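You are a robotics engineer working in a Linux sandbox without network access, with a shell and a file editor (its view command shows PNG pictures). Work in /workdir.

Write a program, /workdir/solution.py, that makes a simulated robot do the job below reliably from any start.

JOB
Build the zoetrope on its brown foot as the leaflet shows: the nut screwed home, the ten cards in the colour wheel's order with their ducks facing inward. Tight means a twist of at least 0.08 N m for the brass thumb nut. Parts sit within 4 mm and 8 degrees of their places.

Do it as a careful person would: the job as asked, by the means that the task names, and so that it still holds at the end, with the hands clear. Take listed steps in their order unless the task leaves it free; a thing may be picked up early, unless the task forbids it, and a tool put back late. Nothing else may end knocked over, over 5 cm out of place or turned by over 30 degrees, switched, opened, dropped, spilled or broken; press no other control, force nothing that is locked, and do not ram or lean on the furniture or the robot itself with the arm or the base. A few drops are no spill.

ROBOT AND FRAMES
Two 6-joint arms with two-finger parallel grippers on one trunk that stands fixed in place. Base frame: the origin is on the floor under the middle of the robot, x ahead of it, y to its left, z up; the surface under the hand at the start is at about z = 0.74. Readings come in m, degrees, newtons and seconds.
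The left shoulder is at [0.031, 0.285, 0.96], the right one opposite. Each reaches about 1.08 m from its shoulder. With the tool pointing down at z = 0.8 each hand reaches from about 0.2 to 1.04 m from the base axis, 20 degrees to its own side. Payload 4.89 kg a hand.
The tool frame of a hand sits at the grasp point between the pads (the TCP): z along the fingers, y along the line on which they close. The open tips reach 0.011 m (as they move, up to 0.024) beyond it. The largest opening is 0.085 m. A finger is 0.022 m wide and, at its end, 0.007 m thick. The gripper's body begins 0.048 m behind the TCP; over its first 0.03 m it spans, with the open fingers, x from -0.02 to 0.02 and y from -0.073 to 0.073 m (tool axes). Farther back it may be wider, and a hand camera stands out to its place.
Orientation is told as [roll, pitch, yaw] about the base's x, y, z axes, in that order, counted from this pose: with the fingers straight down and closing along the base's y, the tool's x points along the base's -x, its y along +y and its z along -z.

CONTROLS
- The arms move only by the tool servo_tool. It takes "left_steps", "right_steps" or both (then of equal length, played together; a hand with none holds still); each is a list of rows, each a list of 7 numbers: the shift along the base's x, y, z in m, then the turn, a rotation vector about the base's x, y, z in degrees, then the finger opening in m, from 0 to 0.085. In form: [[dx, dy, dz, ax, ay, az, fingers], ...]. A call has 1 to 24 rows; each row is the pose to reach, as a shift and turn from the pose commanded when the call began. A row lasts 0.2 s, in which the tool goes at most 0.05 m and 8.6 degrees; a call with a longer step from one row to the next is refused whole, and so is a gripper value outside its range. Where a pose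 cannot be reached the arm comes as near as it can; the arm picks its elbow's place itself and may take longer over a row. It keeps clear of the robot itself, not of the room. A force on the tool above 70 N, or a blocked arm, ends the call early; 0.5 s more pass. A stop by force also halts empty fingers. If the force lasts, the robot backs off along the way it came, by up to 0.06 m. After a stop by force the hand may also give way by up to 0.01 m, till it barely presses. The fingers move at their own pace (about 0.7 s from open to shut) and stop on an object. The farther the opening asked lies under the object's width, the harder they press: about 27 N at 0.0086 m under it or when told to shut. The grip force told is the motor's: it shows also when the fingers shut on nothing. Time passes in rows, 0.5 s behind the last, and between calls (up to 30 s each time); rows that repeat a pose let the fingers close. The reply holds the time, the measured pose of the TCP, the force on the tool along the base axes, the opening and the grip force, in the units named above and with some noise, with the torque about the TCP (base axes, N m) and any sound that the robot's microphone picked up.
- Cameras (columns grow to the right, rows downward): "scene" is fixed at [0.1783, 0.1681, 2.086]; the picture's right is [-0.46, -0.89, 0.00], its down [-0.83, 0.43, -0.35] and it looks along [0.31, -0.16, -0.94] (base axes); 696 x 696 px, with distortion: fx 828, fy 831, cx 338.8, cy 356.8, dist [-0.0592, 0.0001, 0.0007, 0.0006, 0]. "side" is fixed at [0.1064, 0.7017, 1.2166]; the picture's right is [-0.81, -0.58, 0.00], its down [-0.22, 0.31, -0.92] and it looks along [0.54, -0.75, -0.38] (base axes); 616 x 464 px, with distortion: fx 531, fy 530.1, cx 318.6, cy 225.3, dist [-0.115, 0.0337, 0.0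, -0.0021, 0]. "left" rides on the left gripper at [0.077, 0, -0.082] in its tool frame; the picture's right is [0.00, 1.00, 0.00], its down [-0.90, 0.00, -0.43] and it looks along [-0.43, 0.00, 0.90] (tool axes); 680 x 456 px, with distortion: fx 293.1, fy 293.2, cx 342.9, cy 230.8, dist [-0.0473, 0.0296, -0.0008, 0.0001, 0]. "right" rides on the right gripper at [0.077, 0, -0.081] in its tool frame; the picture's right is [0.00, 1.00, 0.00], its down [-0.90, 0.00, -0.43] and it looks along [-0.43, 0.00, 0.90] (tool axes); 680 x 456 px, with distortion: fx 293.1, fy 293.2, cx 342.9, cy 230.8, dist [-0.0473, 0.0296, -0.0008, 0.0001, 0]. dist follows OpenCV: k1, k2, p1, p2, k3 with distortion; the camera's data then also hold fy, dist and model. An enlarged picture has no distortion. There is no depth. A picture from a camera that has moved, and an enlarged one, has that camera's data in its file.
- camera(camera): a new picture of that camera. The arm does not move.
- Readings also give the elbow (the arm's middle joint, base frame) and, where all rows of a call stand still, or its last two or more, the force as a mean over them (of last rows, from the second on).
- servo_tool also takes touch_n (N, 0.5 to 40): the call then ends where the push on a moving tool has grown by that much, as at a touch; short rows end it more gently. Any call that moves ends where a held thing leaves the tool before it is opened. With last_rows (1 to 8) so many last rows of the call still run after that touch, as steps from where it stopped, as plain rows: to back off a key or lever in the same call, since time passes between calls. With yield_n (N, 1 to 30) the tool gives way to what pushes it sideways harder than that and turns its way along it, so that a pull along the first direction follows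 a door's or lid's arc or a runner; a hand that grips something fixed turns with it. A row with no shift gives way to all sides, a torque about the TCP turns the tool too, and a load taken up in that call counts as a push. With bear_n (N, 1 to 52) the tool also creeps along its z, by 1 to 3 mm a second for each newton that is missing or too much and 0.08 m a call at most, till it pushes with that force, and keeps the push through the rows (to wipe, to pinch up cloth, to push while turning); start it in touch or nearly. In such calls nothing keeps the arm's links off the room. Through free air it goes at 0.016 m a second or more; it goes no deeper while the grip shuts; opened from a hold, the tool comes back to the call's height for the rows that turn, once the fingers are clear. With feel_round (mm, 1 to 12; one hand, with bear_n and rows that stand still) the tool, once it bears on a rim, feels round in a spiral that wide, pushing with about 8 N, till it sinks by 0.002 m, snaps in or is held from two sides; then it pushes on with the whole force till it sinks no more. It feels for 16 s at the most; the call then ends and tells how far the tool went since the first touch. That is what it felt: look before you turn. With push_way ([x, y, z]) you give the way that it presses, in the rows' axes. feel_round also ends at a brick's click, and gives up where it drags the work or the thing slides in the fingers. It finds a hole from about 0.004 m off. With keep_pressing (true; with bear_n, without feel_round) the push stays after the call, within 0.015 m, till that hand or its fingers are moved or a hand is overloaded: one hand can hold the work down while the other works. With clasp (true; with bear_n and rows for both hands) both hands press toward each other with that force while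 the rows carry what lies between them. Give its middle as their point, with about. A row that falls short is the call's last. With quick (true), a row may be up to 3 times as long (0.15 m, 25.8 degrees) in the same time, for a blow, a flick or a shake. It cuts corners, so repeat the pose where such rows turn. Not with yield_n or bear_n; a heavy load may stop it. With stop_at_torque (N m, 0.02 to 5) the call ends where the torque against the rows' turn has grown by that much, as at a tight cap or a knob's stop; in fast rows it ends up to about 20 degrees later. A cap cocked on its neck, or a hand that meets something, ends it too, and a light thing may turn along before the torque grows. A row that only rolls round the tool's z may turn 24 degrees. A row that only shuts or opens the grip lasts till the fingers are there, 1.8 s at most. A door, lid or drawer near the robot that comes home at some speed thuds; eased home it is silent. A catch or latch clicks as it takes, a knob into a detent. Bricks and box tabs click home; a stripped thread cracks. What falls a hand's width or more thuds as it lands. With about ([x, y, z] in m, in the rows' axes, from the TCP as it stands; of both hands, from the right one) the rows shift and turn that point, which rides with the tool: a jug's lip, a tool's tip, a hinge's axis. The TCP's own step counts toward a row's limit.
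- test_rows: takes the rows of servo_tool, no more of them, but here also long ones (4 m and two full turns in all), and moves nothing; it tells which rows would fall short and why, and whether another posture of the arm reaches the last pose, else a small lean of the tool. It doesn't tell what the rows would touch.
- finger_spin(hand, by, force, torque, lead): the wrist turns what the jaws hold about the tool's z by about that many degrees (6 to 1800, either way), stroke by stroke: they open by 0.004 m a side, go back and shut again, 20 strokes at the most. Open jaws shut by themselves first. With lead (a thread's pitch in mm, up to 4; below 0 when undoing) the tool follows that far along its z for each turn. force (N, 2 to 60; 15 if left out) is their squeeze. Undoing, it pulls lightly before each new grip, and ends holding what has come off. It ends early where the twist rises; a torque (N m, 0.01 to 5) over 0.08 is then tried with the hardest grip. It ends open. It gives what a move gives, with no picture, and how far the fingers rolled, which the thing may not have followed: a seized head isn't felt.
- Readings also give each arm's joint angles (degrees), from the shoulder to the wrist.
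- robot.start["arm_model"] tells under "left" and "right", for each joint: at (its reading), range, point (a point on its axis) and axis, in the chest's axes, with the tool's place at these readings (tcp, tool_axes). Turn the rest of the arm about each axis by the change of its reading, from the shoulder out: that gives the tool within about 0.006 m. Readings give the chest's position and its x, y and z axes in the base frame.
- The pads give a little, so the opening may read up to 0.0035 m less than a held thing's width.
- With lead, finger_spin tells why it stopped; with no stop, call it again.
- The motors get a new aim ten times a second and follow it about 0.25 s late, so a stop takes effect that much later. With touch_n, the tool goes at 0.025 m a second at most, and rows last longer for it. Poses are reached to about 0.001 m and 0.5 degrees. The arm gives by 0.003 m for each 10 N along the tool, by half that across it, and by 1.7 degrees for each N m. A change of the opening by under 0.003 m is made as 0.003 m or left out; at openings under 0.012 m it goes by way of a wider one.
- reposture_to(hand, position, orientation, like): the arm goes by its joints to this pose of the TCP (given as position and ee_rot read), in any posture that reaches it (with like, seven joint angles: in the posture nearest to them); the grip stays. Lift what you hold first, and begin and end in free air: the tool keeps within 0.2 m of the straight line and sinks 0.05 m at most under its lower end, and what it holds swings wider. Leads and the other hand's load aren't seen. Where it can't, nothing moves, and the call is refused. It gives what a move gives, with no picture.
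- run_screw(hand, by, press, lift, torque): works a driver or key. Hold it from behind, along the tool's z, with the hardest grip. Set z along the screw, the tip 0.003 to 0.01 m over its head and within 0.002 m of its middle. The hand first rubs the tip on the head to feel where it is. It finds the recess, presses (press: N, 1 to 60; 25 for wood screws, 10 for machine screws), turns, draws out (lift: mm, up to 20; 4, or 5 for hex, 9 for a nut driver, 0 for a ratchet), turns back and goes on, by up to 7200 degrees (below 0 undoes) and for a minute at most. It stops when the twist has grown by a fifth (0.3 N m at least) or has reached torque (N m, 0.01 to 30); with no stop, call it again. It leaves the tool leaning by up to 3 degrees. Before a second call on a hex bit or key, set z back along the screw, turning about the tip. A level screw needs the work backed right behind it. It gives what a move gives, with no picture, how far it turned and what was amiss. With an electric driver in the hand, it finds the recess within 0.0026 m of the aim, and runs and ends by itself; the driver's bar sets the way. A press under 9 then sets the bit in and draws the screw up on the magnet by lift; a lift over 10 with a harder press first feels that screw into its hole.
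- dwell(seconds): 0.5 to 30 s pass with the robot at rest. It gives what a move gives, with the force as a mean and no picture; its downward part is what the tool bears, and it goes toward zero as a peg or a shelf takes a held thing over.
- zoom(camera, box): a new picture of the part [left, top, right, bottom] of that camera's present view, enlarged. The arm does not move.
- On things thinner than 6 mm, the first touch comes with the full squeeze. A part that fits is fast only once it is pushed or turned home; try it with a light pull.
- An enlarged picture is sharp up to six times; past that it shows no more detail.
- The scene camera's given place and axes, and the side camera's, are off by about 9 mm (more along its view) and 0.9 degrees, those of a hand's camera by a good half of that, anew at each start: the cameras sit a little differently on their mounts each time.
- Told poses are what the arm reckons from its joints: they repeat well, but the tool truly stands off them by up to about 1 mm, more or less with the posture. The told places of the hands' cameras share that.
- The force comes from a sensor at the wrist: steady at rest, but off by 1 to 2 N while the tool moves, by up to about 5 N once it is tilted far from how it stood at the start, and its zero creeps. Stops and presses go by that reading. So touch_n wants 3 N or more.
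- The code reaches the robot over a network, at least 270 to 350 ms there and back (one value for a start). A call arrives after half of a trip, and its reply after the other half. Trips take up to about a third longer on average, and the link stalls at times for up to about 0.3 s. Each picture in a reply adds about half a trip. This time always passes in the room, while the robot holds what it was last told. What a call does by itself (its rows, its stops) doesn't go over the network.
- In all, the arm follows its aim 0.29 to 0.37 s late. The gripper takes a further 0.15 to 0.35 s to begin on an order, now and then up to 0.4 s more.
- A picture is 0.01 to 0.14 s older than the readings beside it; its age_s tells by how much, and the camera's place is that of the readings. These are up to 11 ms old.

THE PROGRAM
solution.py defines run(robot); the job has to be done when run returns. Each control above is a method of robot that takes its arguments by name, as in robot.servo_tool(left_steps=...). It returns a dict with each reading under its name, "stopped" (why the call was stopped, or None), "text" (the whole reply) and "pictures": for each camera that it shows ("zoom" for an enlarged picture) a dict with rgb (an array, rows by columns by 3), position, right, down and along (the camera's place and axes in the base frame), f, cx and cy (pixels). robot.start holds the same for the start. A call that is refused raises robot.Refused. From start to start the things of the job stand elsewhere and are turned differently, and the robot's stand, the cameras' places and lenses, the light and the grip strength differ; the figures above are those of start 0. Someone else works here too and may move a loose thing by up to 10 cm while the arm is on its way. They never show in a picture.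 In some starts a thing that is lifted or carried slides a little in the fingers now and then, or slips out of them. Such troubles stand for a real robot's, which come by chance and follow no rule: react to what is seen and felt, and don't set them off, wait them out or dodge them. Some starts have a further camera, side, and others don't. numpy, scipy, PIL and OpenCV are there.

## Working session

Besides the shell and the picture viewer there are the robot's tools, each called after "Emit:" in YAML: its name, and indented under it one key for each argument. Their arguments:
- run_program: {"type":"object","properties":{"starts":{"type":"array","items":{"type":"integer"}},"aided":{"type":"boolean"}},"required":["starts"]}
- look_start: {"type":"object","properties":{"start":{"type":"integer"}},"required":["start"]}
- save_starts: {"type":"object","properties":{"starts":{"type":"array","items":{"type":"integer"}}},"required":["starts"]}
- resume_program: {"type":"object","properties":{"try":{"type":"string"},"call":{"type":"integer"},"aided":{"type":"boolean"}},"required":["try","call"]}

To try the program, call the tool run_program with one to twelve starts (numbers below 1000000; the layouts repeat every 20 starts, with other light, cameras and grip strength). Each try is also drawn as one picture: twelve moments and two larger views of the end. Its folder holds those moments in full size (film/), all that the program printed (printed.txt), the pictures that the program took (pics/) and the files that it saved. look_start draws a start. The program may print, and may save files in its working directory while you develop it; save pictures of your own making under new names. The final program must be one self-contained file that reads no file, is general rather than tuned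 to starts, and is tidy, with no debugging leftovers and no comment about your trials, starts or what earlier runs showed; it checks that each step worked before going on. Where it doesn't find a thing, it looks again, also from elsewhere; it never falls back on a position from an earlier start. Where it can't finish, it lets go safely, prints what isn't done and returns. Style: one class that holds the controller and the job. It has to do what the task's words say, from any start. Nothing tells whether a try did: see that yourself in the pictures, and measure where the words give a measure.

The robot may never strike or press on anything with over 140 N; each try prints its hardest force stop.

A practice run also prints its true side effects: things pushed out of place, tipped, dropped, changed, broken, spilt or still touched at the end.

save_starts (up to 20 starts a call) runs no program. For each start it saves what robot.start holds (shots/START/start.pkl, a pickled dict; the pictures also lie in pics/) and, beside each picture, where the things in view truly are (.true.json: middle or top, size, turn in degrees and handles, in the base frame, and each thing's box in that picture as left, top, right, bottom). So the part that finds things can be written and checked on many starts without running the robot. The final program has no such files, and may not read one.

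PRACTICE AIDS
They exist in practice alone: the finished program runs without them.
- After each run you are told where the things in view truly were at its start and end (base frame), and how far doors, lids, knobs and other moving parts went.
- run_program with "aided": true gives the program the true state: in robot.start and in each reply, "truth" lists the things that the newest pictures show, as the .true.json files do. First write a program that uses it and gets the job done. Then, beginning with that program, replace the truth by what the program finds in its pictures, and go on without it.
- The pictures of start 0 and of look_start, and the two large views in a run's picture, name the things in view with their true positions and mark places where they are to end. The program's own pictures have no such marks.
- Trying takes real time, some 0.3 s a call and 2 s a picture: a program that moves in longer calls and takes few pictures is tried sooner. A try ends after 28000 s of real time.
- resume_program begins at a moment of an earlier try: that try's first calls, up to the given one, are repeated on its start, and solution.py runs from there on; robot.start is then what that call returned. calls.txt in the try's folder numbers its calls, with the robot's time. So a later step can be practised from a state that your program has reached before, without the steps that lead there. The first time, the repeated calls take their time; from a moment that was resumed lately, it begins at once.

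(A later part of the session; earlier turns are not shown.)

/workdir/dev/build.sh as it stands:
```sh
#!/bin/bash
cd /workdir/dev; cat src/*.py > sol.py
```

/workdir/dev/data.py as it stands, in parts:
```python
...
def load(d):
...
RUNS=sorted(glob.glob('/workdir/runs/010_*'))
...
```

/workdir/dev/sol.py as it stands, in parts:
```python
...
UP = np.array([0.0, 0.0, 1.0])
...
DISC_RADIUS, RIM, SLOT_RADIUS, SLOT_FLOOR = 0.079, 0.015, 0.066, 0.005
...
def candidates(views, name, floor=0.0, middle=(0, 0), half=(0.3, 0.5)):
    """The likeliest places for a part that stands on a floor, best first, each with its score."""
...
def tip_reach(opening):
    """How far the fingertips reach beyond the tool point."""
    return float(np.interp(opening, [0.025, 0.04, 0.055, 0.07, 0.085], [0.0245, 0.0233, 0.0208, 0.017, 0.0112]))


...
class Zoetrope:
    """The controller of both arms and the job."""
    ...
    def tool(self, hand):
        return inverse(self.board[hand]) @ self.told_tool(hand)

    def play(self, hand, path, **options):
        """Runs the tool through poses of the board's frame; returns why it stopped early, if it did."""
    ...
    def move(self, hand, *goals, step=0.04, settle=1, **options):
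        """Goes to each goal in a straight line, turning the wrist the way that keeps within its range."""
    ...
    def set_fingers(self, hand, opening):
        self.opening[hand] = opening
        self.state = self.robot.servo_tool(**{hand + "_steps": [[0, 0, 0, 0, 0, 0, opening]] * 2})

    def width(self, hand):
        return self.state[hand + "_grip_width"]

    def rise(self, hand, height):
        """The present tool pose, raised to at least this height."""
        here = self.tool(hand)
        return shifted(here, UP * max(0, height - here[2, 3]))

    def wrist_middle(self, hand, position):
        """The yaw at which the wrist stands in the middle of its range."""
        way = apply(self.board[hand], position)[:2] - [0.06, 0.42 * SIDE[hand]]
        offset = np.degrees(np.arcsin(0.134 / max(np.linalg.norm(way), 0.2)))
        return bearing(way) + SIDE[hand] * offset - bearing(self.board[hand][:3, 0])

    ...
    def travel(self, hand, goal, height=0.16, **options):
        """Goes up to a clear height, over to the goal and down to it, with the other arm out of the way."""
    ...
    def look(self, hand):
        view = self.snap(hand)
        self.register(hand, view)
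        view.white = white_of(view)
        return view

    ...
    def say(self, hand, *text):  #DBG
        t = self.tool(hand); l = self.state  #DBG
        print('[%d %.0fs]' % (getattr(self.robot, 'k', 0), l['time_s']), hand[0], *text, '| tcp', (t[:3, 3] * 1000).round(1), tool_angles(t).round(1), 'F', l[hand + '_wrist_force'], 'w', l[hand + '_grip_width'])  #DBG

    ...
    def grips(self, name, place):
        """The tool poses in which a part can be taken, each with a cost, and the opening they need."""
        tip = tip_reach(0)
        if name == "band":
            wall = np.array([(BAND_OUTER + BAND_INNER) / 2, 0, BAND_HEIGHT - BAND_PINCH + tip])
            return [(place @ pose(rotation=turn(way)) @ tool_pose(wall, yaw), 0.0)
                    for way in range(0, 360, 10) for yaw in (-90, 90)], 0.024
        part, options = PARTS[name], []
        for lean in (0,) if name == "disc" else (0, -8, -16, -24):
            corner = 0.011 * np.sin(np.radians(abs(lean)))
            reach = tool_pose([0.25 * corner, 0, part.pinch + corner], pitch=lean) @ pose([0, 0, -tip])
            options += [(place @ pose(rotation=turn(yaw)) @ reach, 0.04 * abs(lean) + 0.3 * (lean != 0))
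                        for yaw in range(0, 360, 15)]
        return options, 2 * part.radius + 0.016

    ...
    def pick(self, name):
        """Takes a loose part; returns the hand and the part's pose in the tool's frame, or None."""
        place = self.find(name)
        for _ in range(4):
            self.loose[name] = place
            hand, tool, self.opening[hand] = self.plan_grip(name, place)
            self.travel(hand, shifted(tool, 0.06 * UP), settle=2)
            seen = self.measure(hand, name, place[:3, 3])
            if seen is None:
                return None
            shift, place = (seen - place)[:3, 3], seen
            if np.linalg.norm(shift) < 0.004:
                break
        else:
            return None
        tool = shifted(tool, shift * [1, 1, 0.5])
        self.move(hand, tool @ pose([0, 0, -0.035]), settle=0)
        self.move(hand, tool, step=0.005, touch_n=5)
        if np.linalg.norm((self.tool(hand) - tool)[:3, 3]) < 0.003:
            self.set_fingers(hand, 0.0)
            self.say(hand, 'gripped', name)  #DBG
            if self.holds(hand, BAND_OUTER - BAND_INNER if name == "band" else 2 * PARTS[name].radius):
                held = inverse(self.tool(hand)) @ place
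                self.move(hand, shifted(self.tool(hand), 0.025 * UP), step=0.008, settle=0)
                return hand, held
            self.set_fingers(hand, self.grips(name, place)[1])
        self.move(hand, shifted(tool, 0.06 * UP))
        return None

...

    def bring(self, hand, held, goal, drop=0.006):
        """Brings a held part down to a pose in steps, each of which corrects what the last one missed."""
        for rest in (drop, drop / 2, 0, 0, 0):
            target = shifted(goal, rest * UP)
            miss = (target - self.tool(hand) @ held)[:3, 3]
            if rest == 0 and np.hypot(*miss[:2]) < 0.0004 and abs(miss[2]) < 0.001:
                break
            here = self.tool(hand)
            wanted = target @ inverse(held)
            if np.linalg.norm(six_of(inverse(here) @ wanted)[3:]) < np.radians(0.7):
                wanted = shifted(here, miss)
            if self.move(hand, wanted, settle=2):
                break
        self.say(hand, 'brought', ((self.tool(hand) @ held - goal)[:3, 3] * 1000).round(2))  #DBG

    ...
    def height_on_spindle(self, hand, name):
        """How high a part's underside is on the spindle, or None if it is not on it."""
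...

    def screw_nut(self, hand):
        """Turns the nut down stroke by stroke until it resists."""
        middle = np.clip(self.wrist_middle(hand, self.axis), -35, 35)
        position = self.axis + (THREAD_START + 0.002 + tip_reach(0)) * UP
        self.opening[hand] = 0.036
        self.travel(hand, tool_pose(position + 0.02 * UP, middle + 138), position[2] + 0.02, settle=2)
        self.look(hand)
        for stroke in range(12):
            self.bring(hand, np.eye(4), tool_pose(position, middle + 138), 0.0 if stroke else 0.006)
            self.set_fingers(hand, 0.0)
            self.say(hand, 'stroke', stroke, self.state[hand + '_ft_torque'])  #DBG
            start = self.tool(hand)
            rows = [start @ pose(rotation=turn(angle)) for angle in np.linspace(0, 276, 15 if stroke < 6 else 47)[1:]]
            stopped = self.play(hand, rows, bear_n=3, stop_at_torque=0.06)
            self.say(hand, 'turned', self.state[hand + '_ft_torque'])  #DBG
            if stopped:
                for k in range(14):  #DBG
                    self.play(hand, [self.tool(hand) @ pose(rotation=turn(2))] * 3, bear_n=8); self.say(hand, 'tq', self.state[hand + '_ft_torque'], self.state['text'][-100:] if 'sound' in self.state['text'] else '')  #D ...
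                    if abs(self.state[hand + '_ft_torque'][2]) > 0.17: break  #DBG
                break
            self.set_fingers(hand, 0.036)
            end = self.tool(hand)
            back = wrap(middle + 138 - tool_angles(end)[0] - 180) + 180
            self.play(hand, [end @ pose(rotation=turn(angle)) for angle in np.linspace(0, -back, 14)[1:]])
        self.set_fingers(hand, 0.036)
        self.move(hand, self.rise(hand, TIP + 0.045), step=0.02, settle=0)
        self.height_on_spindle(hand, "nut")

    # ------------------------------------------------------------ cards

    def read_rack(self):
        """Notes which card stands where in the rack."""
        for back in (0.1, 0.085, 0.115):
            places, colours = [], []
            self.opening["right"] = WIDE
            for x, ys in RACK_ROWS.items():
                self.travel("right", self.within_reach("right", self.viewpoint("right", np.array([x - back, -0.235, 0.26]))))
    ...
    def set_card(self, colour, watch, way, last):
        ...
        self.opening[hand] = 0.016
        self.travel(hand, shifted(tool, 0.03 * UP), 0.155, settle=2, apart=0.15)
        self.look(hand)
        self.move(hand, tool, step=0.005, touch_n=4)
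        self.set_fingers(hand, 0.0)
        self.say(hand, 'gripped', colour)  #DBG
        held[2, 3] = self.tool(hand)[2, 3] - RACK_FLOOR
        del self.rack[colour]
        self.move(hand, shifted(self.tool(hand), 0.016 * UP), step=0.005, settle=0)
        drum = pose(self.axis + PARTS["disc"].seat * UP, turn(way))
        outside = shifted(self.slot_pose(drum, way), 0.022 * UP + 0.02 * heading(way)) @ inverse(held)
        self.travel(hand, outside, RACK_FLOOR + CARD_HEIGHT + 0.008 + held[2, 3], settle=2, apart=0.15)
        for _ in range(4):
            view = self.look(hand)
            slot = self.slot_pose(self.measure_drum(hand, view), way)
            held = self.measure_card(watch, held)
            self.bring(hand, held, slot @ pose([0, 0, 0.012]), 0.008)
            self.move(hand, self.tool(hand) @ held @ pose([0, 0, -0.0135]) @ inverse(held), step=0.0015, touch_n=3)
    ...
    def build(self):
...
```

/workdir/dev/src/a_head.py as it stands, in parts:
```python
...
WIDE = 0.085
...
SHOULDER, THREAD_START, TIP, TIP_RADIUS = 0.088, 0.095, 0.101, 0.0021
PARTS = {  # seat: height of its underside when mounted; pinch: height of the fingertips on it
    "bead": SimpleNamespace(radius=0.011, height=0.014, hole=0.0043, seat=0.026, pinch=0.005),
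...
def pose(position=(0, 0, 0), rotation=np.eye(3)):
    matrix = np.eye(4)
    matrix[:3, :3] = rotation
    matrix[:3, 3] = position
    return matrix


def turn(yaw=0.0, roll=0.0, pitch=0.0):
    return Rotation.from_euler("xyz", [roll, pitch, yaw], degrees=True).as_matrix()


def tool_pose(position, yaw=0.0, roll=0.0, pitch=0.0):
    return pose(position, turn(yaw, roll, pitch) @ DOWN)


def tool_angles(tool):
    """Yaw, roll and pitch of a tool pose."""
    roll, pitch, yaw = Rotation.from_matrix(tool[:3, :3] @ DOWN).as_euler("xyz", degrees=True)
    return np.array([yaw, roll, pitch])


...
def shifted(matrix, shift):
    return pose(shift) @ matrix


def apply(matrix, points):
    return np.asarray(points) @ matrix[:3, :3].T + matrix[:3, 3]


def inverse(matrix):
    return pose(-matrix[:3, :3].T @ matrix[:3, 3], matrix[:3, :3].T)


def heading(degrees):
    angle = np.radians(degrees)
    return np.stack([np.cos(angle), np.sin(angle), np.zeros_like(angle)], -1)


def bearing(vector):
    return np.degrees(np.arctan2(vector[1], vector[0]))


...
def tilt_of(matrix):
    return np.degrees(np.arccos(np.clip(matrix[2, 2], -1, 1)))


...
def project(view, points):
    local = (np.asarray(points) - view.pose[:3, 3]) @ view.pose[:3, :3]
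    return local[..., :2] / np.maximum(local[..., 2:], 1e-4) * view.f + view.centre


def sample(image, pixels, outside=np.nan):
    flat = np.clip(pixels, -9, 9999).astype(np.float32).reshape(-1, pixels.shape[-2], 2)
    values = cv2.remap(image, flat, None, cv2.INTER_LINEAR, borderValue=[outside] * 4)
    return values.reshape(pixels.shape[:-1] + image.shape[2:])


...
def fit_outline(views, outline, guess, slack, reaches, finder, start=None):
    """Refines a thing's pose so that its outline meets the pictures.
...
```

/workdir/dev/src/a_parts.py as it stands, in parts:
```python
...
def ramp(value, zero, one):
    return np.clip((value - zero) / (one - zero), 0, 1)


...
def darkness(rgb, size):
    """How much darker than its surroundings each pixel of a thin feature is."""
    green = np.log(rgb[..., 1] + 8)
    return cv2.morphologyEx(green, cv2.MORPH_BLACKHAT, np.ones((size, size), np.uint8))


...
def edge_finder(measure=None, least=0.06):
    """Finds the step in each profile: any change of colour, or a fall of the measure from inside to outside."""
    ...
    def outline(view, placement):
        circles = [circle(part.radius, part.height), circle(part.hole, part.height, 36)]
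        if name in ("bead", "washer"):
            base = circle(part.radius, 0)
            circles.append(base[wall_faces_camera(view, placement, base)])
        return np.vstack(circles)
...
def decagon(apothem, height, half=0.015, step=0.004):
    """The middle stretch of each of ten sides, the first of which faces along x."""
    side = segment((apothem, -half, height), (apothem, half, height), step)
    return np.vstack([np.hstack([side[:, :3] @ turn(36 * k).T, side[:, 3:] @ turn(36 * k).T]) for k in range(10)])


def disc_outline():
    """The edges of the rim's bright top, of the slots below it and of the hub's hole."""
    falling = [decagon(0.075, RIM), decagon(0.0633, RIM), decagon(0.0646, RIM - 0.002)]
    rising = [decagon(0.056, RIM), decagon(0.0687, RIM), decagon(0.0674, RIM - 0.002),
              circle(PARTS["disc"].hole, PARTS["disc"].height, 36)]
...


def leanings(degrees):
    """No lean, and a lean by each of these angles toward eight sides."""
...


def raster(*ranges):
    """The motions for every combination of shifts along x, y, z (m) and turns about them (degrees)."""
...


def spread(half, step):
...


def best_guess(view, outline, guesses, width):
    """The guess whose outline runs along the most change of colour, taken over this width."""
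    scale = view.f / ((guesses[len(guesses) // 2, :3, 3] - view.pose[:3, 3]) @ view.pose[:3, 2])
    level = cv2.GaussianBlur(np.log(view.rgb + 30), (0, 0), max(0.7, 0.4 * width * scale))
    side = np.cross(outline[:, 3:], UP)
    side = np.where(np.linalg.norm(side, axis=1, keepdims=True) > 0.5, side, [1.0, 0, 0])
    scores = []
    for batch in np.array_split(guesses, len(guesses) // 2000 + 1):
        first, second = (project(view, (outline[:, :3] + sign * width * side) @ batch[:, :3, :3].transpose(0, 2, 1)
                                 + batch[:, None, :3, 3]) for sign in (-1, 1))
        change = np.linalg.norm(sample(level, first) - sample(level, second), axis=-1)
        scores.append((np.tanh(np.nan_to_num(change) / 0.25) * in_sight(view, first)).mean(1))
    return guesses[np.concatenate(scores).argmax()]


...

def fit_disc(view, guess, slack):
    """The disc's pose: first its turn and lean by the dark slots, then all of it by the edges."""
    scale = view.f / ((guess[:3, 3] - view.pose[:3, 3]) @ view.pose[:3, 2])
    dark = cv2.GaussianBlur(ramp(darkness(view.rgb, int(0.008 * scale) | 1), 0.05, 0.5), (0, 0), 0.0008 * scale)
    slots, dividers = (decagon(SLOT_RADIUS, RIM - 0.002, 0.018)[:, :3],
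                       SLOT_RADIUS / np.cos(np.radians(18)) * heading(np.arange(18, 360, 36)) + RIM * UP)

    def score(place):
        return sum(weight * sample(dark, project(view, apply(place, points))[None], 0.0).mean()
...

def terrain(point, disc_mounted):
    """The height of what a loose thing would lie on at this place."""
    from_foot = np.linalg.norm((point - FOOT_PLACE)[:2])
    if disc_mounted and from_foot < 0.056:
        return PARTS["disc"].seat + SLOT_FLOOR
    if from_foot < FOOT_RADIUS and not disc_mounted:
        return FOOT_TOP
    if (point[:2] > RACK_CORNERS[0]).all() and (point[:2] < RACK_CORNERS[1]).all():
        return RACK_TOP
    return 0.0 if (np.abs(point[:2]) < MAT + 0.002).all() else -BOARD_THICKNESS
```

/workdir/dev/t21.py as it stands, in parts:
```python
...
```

View /workdir/dev/m.jpg

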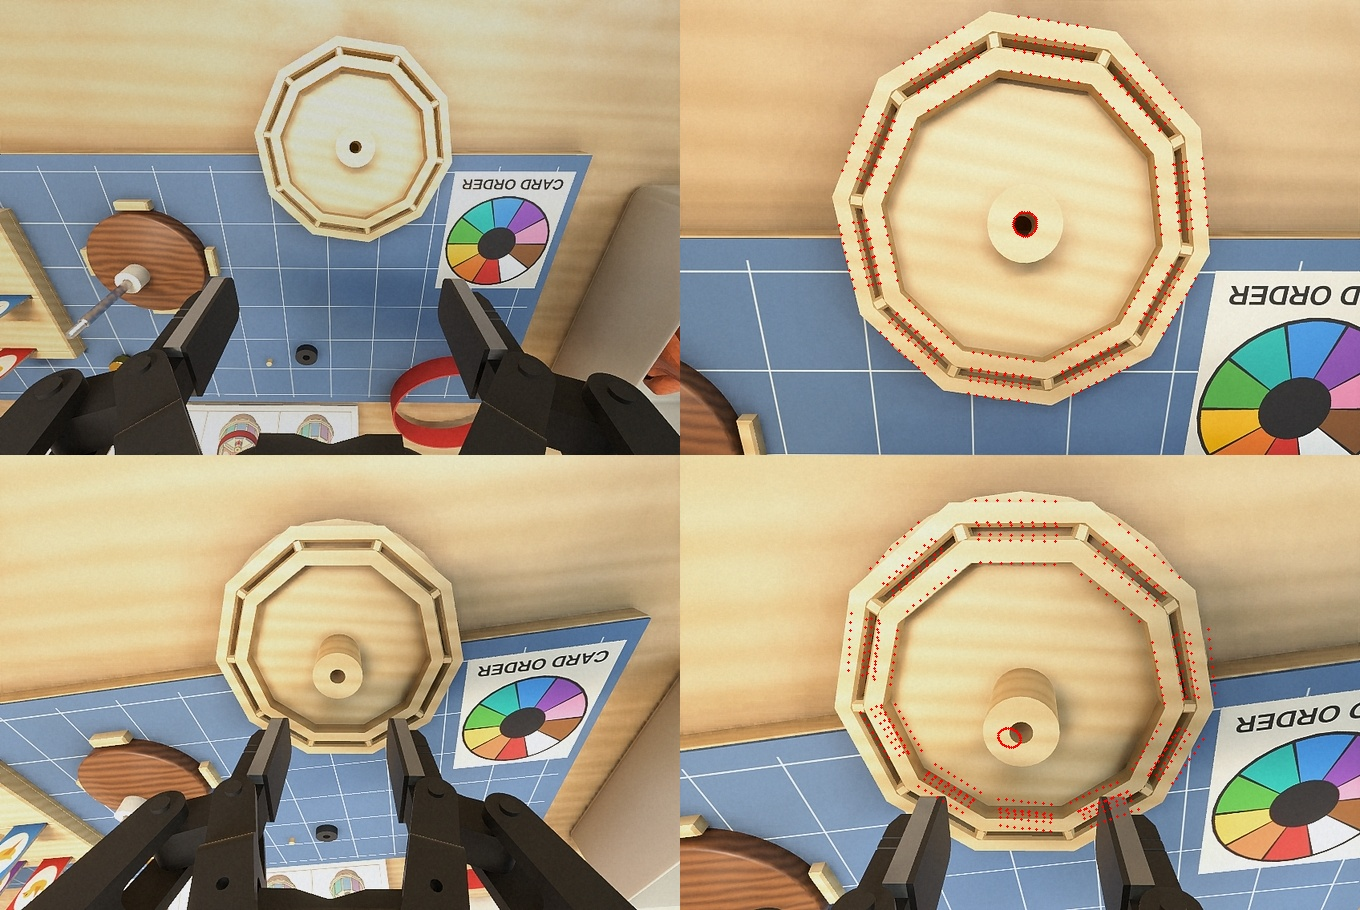

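```bash
cd /workdir/dev; python3 - <<'E'
import re
p='src/a_parts.py'; s=open(p).read()
a=s.index('def fit_disc('); b=s.index('def terrain(')
s=s[:a]+'''def placed(places, points):
    """The points as they lie for each of many poses."""
    return points @ places[:, :3, :3].transpose(0, 2, 1) + places[:, None, :3, 3]


def fit_disc(view, guess, slack):
    """The disc's pose: first roughly by the dark slots, then exactly by the edges."""
    scale = view.f / ((guess[:3, 3] - view.pose[:3, 3]) @ view.pose[:3, 2])
    dark = cv2.GaussianBlur(ramp(darkness(view.rgb, int(0.008 * scale) | 1), 0.05, 0.5), (0, 0), 0.0008 * scale)
    slots = decagon(SLOT_RADIUS, RIM - 0.002, 0.018, 0.006)[:, :3]
    dividers = SLOT_RADIUS / np.cos(np.radians(18)) * heading(np.arange(18, 360, 36)) + RIM * UP

    def ranked(places):
        slot, divider = (sample(dark, project(view, placed(places, marks)), 0.0).mean(1) for marks in (slots, dividers))
        return places[np.argsort(0.3 * divider - slot)]

    shifts = spread(slack[0], 0.002)
    level = raster(shifts, shifts, 0, 0, 0, range(-18, 18, 4))
    starts = [ranked(guess @ pose(rotation=lean) @ level)[:3] for lean in leanings([10] if slack[3] > 4 else [])]
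    fits = []
    for place in ranked(np.concatenate(starts))[:8]:
        for size in (1.0, 1.0, 1.0, 0.5, 0.5):
            steps = np.minimum(slack, size * np.array([0.001, 0.001, 0.002, 1.5, 1.5, 1.5]))
            place = ranked(place @ raster(*np.outer(steps, [0, -1, 1])))[0]
        turned = guess @ pose(rotation=turn(bearing((inverse(guess) @ place)[:3, 0])))
        fits.append(fit_outline([view], disc_outline(), turned, slack, (0.0015, 0.001, 0.0006, 0.0006),
                                edge_finder(brightness, 0.02), place))
        if fits[-1][2] > 0.6:
            break
    return max(fits, key=lambda fit: fit[2])


'''+s[b:]
s=s.replace('''        first, second = (project(view, (outline[:, :3] + sign * width * side) @ batch[:, :3, :3].transpose(0, 2, 1)
                                 + batch[:, None, :3, 3]) for sign in (-1, 1))''','''        first, second = (project(view, placed(batch, outline[:, :3] + sign * width * side)) for sign in (-1, 1))''')
open(p,'w').write(s)
E
./build.sh; time python3 t21.py | tail -8; cat t17.py
```

```text
stock band [(array([152., 328.]), 1.16), (array([300., 346.]), 0.4)]
plan bead left [-15.  -0. -16.] cost 0.68 clear 28.3 spare 42
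cand [(array([-0.168,  0.198,  0.   ]), 0.977329432964325), (array([-0.208,  0.31 ,  0.   ]), 0.2624025046825409), (array([-0.22 ,  0.092,  0.   ]), 0.1692948341369629)]
plan disc left [ -8.   2. -11.] cost -0.58 clear 138.4 spare 311
cand [(array([-0.1754,  0.1981, -0.0011]), 0.6357274055480957), (array([-0.2354,  0.1021, -0.0011]), 0.22271095216274261)]
replay diverged at 73: zoom recorded, servo_tool asked
[-0.168  0.198  0.   ] [-0.1694  0.1981 -0.0011] 0.8042635658914729
[-0.1754  0.1981 -0.0011] [-0.1694  0.198  -0.0011] 0.8986784140969163
from data import *
import time
N={'bead':'bearing bead','washer':'thick washer','nut':'brass thumb nut','band':'drum band','disc':'drum disc','foot':'zoetrope foot'}
for d in RUNS:
    V=load(d); S=[v for v in V if v.tag in('survey','wheel','rack')]; o=d[-3:]; t=time.time()
    for n,tn in N.items():
        c=candidates(S,n); p=V[0].truth[tn]['p']
        o+=f' | {n} '+' '.join('%.2f(%.0f)'%(s,np.linalg.norm((q-p)[:2])*1000) for q,s in c[:2])
    print(o,'%.1f'%(time.time()-t))
    o='   '
    for n,tn in N.items():
        v,z=[v for v in V if v.tag.startswith(tn)][-2:]; p=v.truth[tn]['p']
        c=candidates([v],n)
        if not c: o+=f' | {n} none'; continue
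        g=pose(c[0][0])
        if n=='band': P,a,sh=fit_band([z],g,[.01,.01,.006,8,8,1e-3])
        elif n=='disc': P,a,sh=fit_disc(z,g,[.01,.01,.006,8,8,20])
        elif n=='foot': P,a,sh=fit_outline([v],foot_outline,g,[.005,.005,1e-4,.01,.01,.01],(.006,.003,.001),edge_finder())
        else: P,a,sh=fit_ring([z],n,g,[.003,.003,.003,1,1,1e-3])
        cen=apply(P,[0,0,{'band':.012,'disc':.02,'foot':.0505}.get(n) or PARTS[n].height/2])
        o+=f' | {n} {c[0][1]:.2f} {((cen-p)*1000).round(1)} t{tilt_of(P):.1f} s{sh:.2f}'
        if n=='disc': o+=' y%.1f'%wrap(bearing(P[:3,0])-18-v.truth[tn]['yaw'],36)
    print(o)
real	0m8.789s
user	0m8.918s
sys	0m0.299s
```

```bash
cd /workdir/dev; cat > t22.py <<'E'
from data import *
import time
rng=np.random.default_rng(0)
for d in RUNS:
    V=load(d); v,z=[v for v in V if v.tag.startswith('drum disc')][-2:]; p=v.truth['drum disc']['p']
    c=candidates([v],'disc'); o=d[-3:]
    for off in ([0,0,0],[.008,0,0],[-.006,.008,0]):
        t=time.time(); P,a,sh=fit_disc(z,pose(c[0][0]+off),[.016,.016,.008,8,8,20])
        o+=f' | {((apply(P,[0,0,.02])-p)*1000).round(1)} t{tilt_of(P):.1f} s{sh:.2f} {time.time()-t:.1f}s'
    print(o)
E
python3 t22.py
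```

```text
101 | [ 0.3  0.3 -0.1] t0.1 s0.87 0.1s | [ 0.3  0.3 -0.1] t0.1 s0.87 0.1s | [ 0.3  0.3 -0.1] t0.1 s0.87 0.1s
102 | [ 0.3  0.3 -0.6] t0.2 s0.59 0.3s | [ 0.1  0.2 -0.4] t0.3 s0.59 0.3s | [ 0.2  0.3 -0.4] t0.2 s0.61 0.3s
103 | [ 0.3  0.3 -0.1] t0.1 s0.83 0.1s | [ 0.3  0.3 -0.1] t0.1 s0.83 0.1s | [ 0.3  0.3 -0.1] t0.1 s0.83 0.1s
104 | [ 0.2  0.2 -0.3] t0.0 s0.80 0.1s | [ 0.2  0.2 -0.3] t0.0 s0.80 0.1s | [ 0.2  0.2 -0.3] t0.1 s0.80 0.1s
105 | [ 0.2  0.2 -0.3] t0.1 s0.78 0.1s | [ 0.2  0.2 -0.3] t0.1 s0.78 0.1s | [ 0.2  0.2 -0.3] t0.1 s0.78 0.1s
108 | [0.2 0.3 0. ] t10.7 s0.80 0.1s | [0.2 0.3 0. ] t10.7 s0.80 0.1s | [0.2 0.3 0. ] t10.7 s0.80 0.1s
110 | [ 0.3  0.3 -0.3] t0.1 s0.75 0.1s | [ 0.3  0.3 -0.3] t0.1 s0.75 0.1s | [ 0.3  0.3 -0.3] t0.1 s0.75 0.1s
112 | [ 0.3  0.3 -0.2] t0.2 s0.84 0.1s | [ 0.3  0.3 -0.2] t0.2 s0.84 0.1s | [ 0.3  0.3 -0.2] t0.2 s0.84 0.1s
114 | [ 0.3  0.2 -0.4] t0.0 s0.81 0.1s | [ 0.3  0.2 -0.4] t0.0 s0.81 0.1s | [ 0.3  0.2 -0.4] t0.0 s0.81 0.1s
116 | [0.4 0.3 0.1] t11.5 s0.79 0.1s | [0.4 0.3 0.1] t11.5 s0.79 0.1s | [0.4 0.3 0.1] t11.5 s0.79 0.1s
118 | [-0.1  0.3 -0.6] t11.3 s0.79 0.1s | [ 0.1  0.2 -0.6] t10.9 s0.79 0.1s | [-0.1  0.3 -0.6] t11.3 s0.79 0.1s
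119 | [ 0.3  0.2 -0.6] t0.1 s0.66 0.1s | [ 0.3  0.2 -0.6] t0.1 s0.66 0.1s | [ 0.3  0.2 -0.6] t0.1 s0.66 0.1s
```

```bash
cd /workdir/dev; df -h /workdir | tail -1; du -sh ../runs/011_start200/*; ls ../runs/011_start200/pics | head -5
cat > harness.py <<'E'
import pickle, time, os, glob, json, numpy as np, cv2
def read_log(path):
    out=[]
    with open(path,'rb') as f:
        while True:
            try: e=pickle.load(f)
            except EOFError: return out
            if isinstance(e,list): return e
            out.append(e)
class Rec:
    """records replies; optionally replays the first n of an earlier log, then goes live"""
    def __init__(s,robot=None,replay=None,n=None,out='log.pkl'):
        s.r=robot; s.f=open(out,'wb') if robot is not None else None; s.k=0; s.t0=time.time()
        s.old=read_log(replay) if replay else None
        s.n=n if n is not None else (len(s.old)-1 if s.old else 0)
        s.start=s.unpack(s.old[0][2]) if s.old else robot.start
        s.put(s.old[0] if s.old else ('start',{},s.pack(s.start))); s.truth={}; s.note(s.start)
        s.Refused=robot.Refused if robot is not None else type('Refused',(Exception,),{})
    def put(s,e):
        if s.f: pickle.dump(e,s.f); s.f.flush()
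    def note(s,r):
        s.now=r.get('truth') or []
        for t in s.now: s.truth[t['name']]=t
        if s.f and s.k>s.n and any(w in r.get('text','') for w in('sound','heard','thud','crack','click')): print('SOUND',s.k,r['text'][-160:].replace('\n','|'))
    def pack(s,r):
        r=dict(r); r['pictures']={k:{**P,'rgb':cv2.imencode('.png',np.ascontiguousarray(P['rgb']),[cv2.IMWRITE_PNG_COMPRESSION,1])[1]} for k,P in (r.get('pictures') or {}).items()}; return r
    @staticmethod
    def unpack(r):
        r=dict(r); r['pictures']={k:{**P,'rgb':cv2.imdecode(P['rgb'],1)} for k,P in r['pictures'].items()}; return r
    def __getattr__(s,name):
        if name.startswith('__'): raise AttributeError(name)
        def f(**k):
            s.k+=1
            if s.old and s.k<=s.n:
                e=s.old[s.k]
                if e[0]!=name: raise EOFError(f'replay diverged at {s.k}: {e[0]} recorded, {name} asked')
                s.put(e); r=s.unpack(e[2])
            elif s.r is None: raise EOFError('end of log')
            else:
                r=getattr(s.r,name)(**k); s.put((name,k,s.pack(r)))
            s.note(r); return r
        return f
    def save(s):
        s.f.close(); print('real %.0f calls %d'%(time.time()-s.t0,s.k))
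E
python3 - <<'E'
p='src/c_job.py'; s=open(p).read()
s=s.replace('''            corner = 0.011 * np.sin(np.radians(abs(lean)))
            reach = tool_pose([0.25 * corner, 0, part.pinch + corner], pitch=lean) @ pose([0, 0, -tip])''','''            corner = 0.011 * np.sin(np.radians(abs(lean)))
            height = max(part.pinch, corner + 0.0005)
            reach = tool_pose([1.2 * corner, 0, height], pitch=lean) @ pose([0, 0, -tip])''')
s=s.replace('''        self.move(hand, tool, step=0.005, touch_n=5)
        if np''','''        if not self.move(hand, tool, step=0.005, touch_n=5) and self.tool(hand)[2, 3] > tool[2, 3] + 0.0006:
            self.move(hand, tool, touch_n=5)
        if np''')
a=s.index('    def screw_nut('); b=s.index('    # ------------------------------------------------------------ cards')
s=s[:a]+'''    def twist_felt(self, hand):
        return self.state[hand + "_ft_torque"][2]

    def tighten(self, hand, zero):
        """Turns the gripped nut on in small steps, bearing down so that the foot stays; True once it is tight."""
        twists = [0.0]
        for _ in range(30):
            self.play(hand, [self.tool(hand) @ pose(rotation=turn(2))] * 3, bear_n=8)
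            twists.append(self.twist_felt(hand) - zero)
            if min(twists[-2:]) > NUT_TORQUE:
                break
        self.say(hand, 'tighten', np.round(twists, 2))  #DBG
        return min(twists[-2:]) > NUT_TORQUE

    def screw_nut(self, hand):
        """Turns the nut down stroke by stroke until it resists, then tightens it."""
        first = np.clip(self.wrist_middle(hand, self.axis), -35, 35) + STROKE / 2
        grip = tool_pose(self.axis + (THREAD_START + 0.002 + tip_reach(0)) * UP, first)
        self.opening[hand] = 0.036
        self.travel(hand, shifted(grip, 0.02 * UP), grip[2, 3] + 0.02, settle=2)
        self.look(hand)
        resists = tight = False
        for stroke in range(16):
            self.bring(hand, np.eye(4), grip, 0.0 if stroke else 0.006, 0.0007)
            zero = self.twist_felt(hand)
            self.set_fingers(hand, 0.0)
            if resists:
                tight, resists = self.tighten(hand, zero), False
            else:
                resists = self.roll(hand, STROKE, bear_n=5, stop_at_torque=0.06)
            self.say(hand, 'stroke', stroke, self.state[hand + '_ft_torque'])  #DBG
            self.set_fingers(hand, 0.036)
            if tight:
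                break
            self.roll(hand, tool_angles(self.tool(hand))[0] - first)
        self.move(hand, self.rise(hand, TIP + 0.045), step=0.02, settle=0)
        self.height_on_spindle(hand, "nut")

    def roll(self, hand, degrees, **options):
        """Turns the tool about its own axis."""
        here, count = self.tool(hand), int(abs(degrees) / (12 if options else 22)) + 1
        path = [here @ pose(rotation=turn(angle)) for angle in np.linspace(0, degrees, count + 1)[1:]]
        return self.play(hand, path, **options)

'''+s[b:]
s=s.replace('def bring(self, hand, held, goal, drop=0.006):','def bring(self, hand, held, goal, drop=0.006, tolerance=0.0004):').replace('np.hypot(*miss[:2]) < 0.0004 and','np.hypot(*miss[:2]) < tolerance and')
s=s.replace('''        for _ in range(4):
            view = self.look(hand)
            slot =''','''        for _ in range(4):
            if self.width(hand) < 0.001:  #DBG
                self.look(hand); self.look('left'); self.opening[hand] = WIDE; self.travel(hand, tool_pose([-0.03, -0.22, 0.2])); self.look(hand); raise RuntimeError('card lost ' + colour)  #DBG
            view = self.look(hand)
            slot =''')
s=s.replace('''        self.move(hand, shifted(self.tool(hand), 0.016 * UP), step=0.005, settle=0)
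''','''        if self.move(hand, shifted(self.tool(hand), 0.016 * UP), step=0.005, settle=0):  #DBG
            self.look(hand)  #DBG
''')
open(p,'w').write(s)
p='src/a_head.py'; s=open(p).read()
s=s.replace('''PARTS = {''','''NUT_TORQUE, STROKE = 0.13, 276.0
PARTS = {''')
open(p,'w').write(s)
E
./build.sh
cat > ../solution.py <<'E'
import sys, traceback
sys.path.insert(0,'/workdir/dev')
from sol import *
from harness import Rec
np.set_printoptions(precision=4,suppress=True,linewidth=200)
def run(robot):
    keep=sys.stdout; sys.stdout=open('dbg.txt','w',buffering=1); msg='ok'
    r=Rec(robot); z=Zoetrope(r)
    try: z.build()
    except Exception as e: traceback.print_exc(file=sys.stdout); msg=repr(e)
    r.save(); sys.stdout=keep; print(msg)
E
python3 -c "import sol"
```

```text
/dev/vda        252G  2.5G   79G   4% /
12K	../runs/011_start200/calls.txt
2.9M	../runs/011_start200/film
1.4M	../runs/011_start200/film.png
54M	../runs/011_start200/log.pkl
52M	../runs/011_start200/pics
24K	../runs/011_start200/printed.txt
4.0K	../runs/011_start200/solution.py
000_left.json
000_left.png
000_right.json
000_right.png
000_scene.json
```

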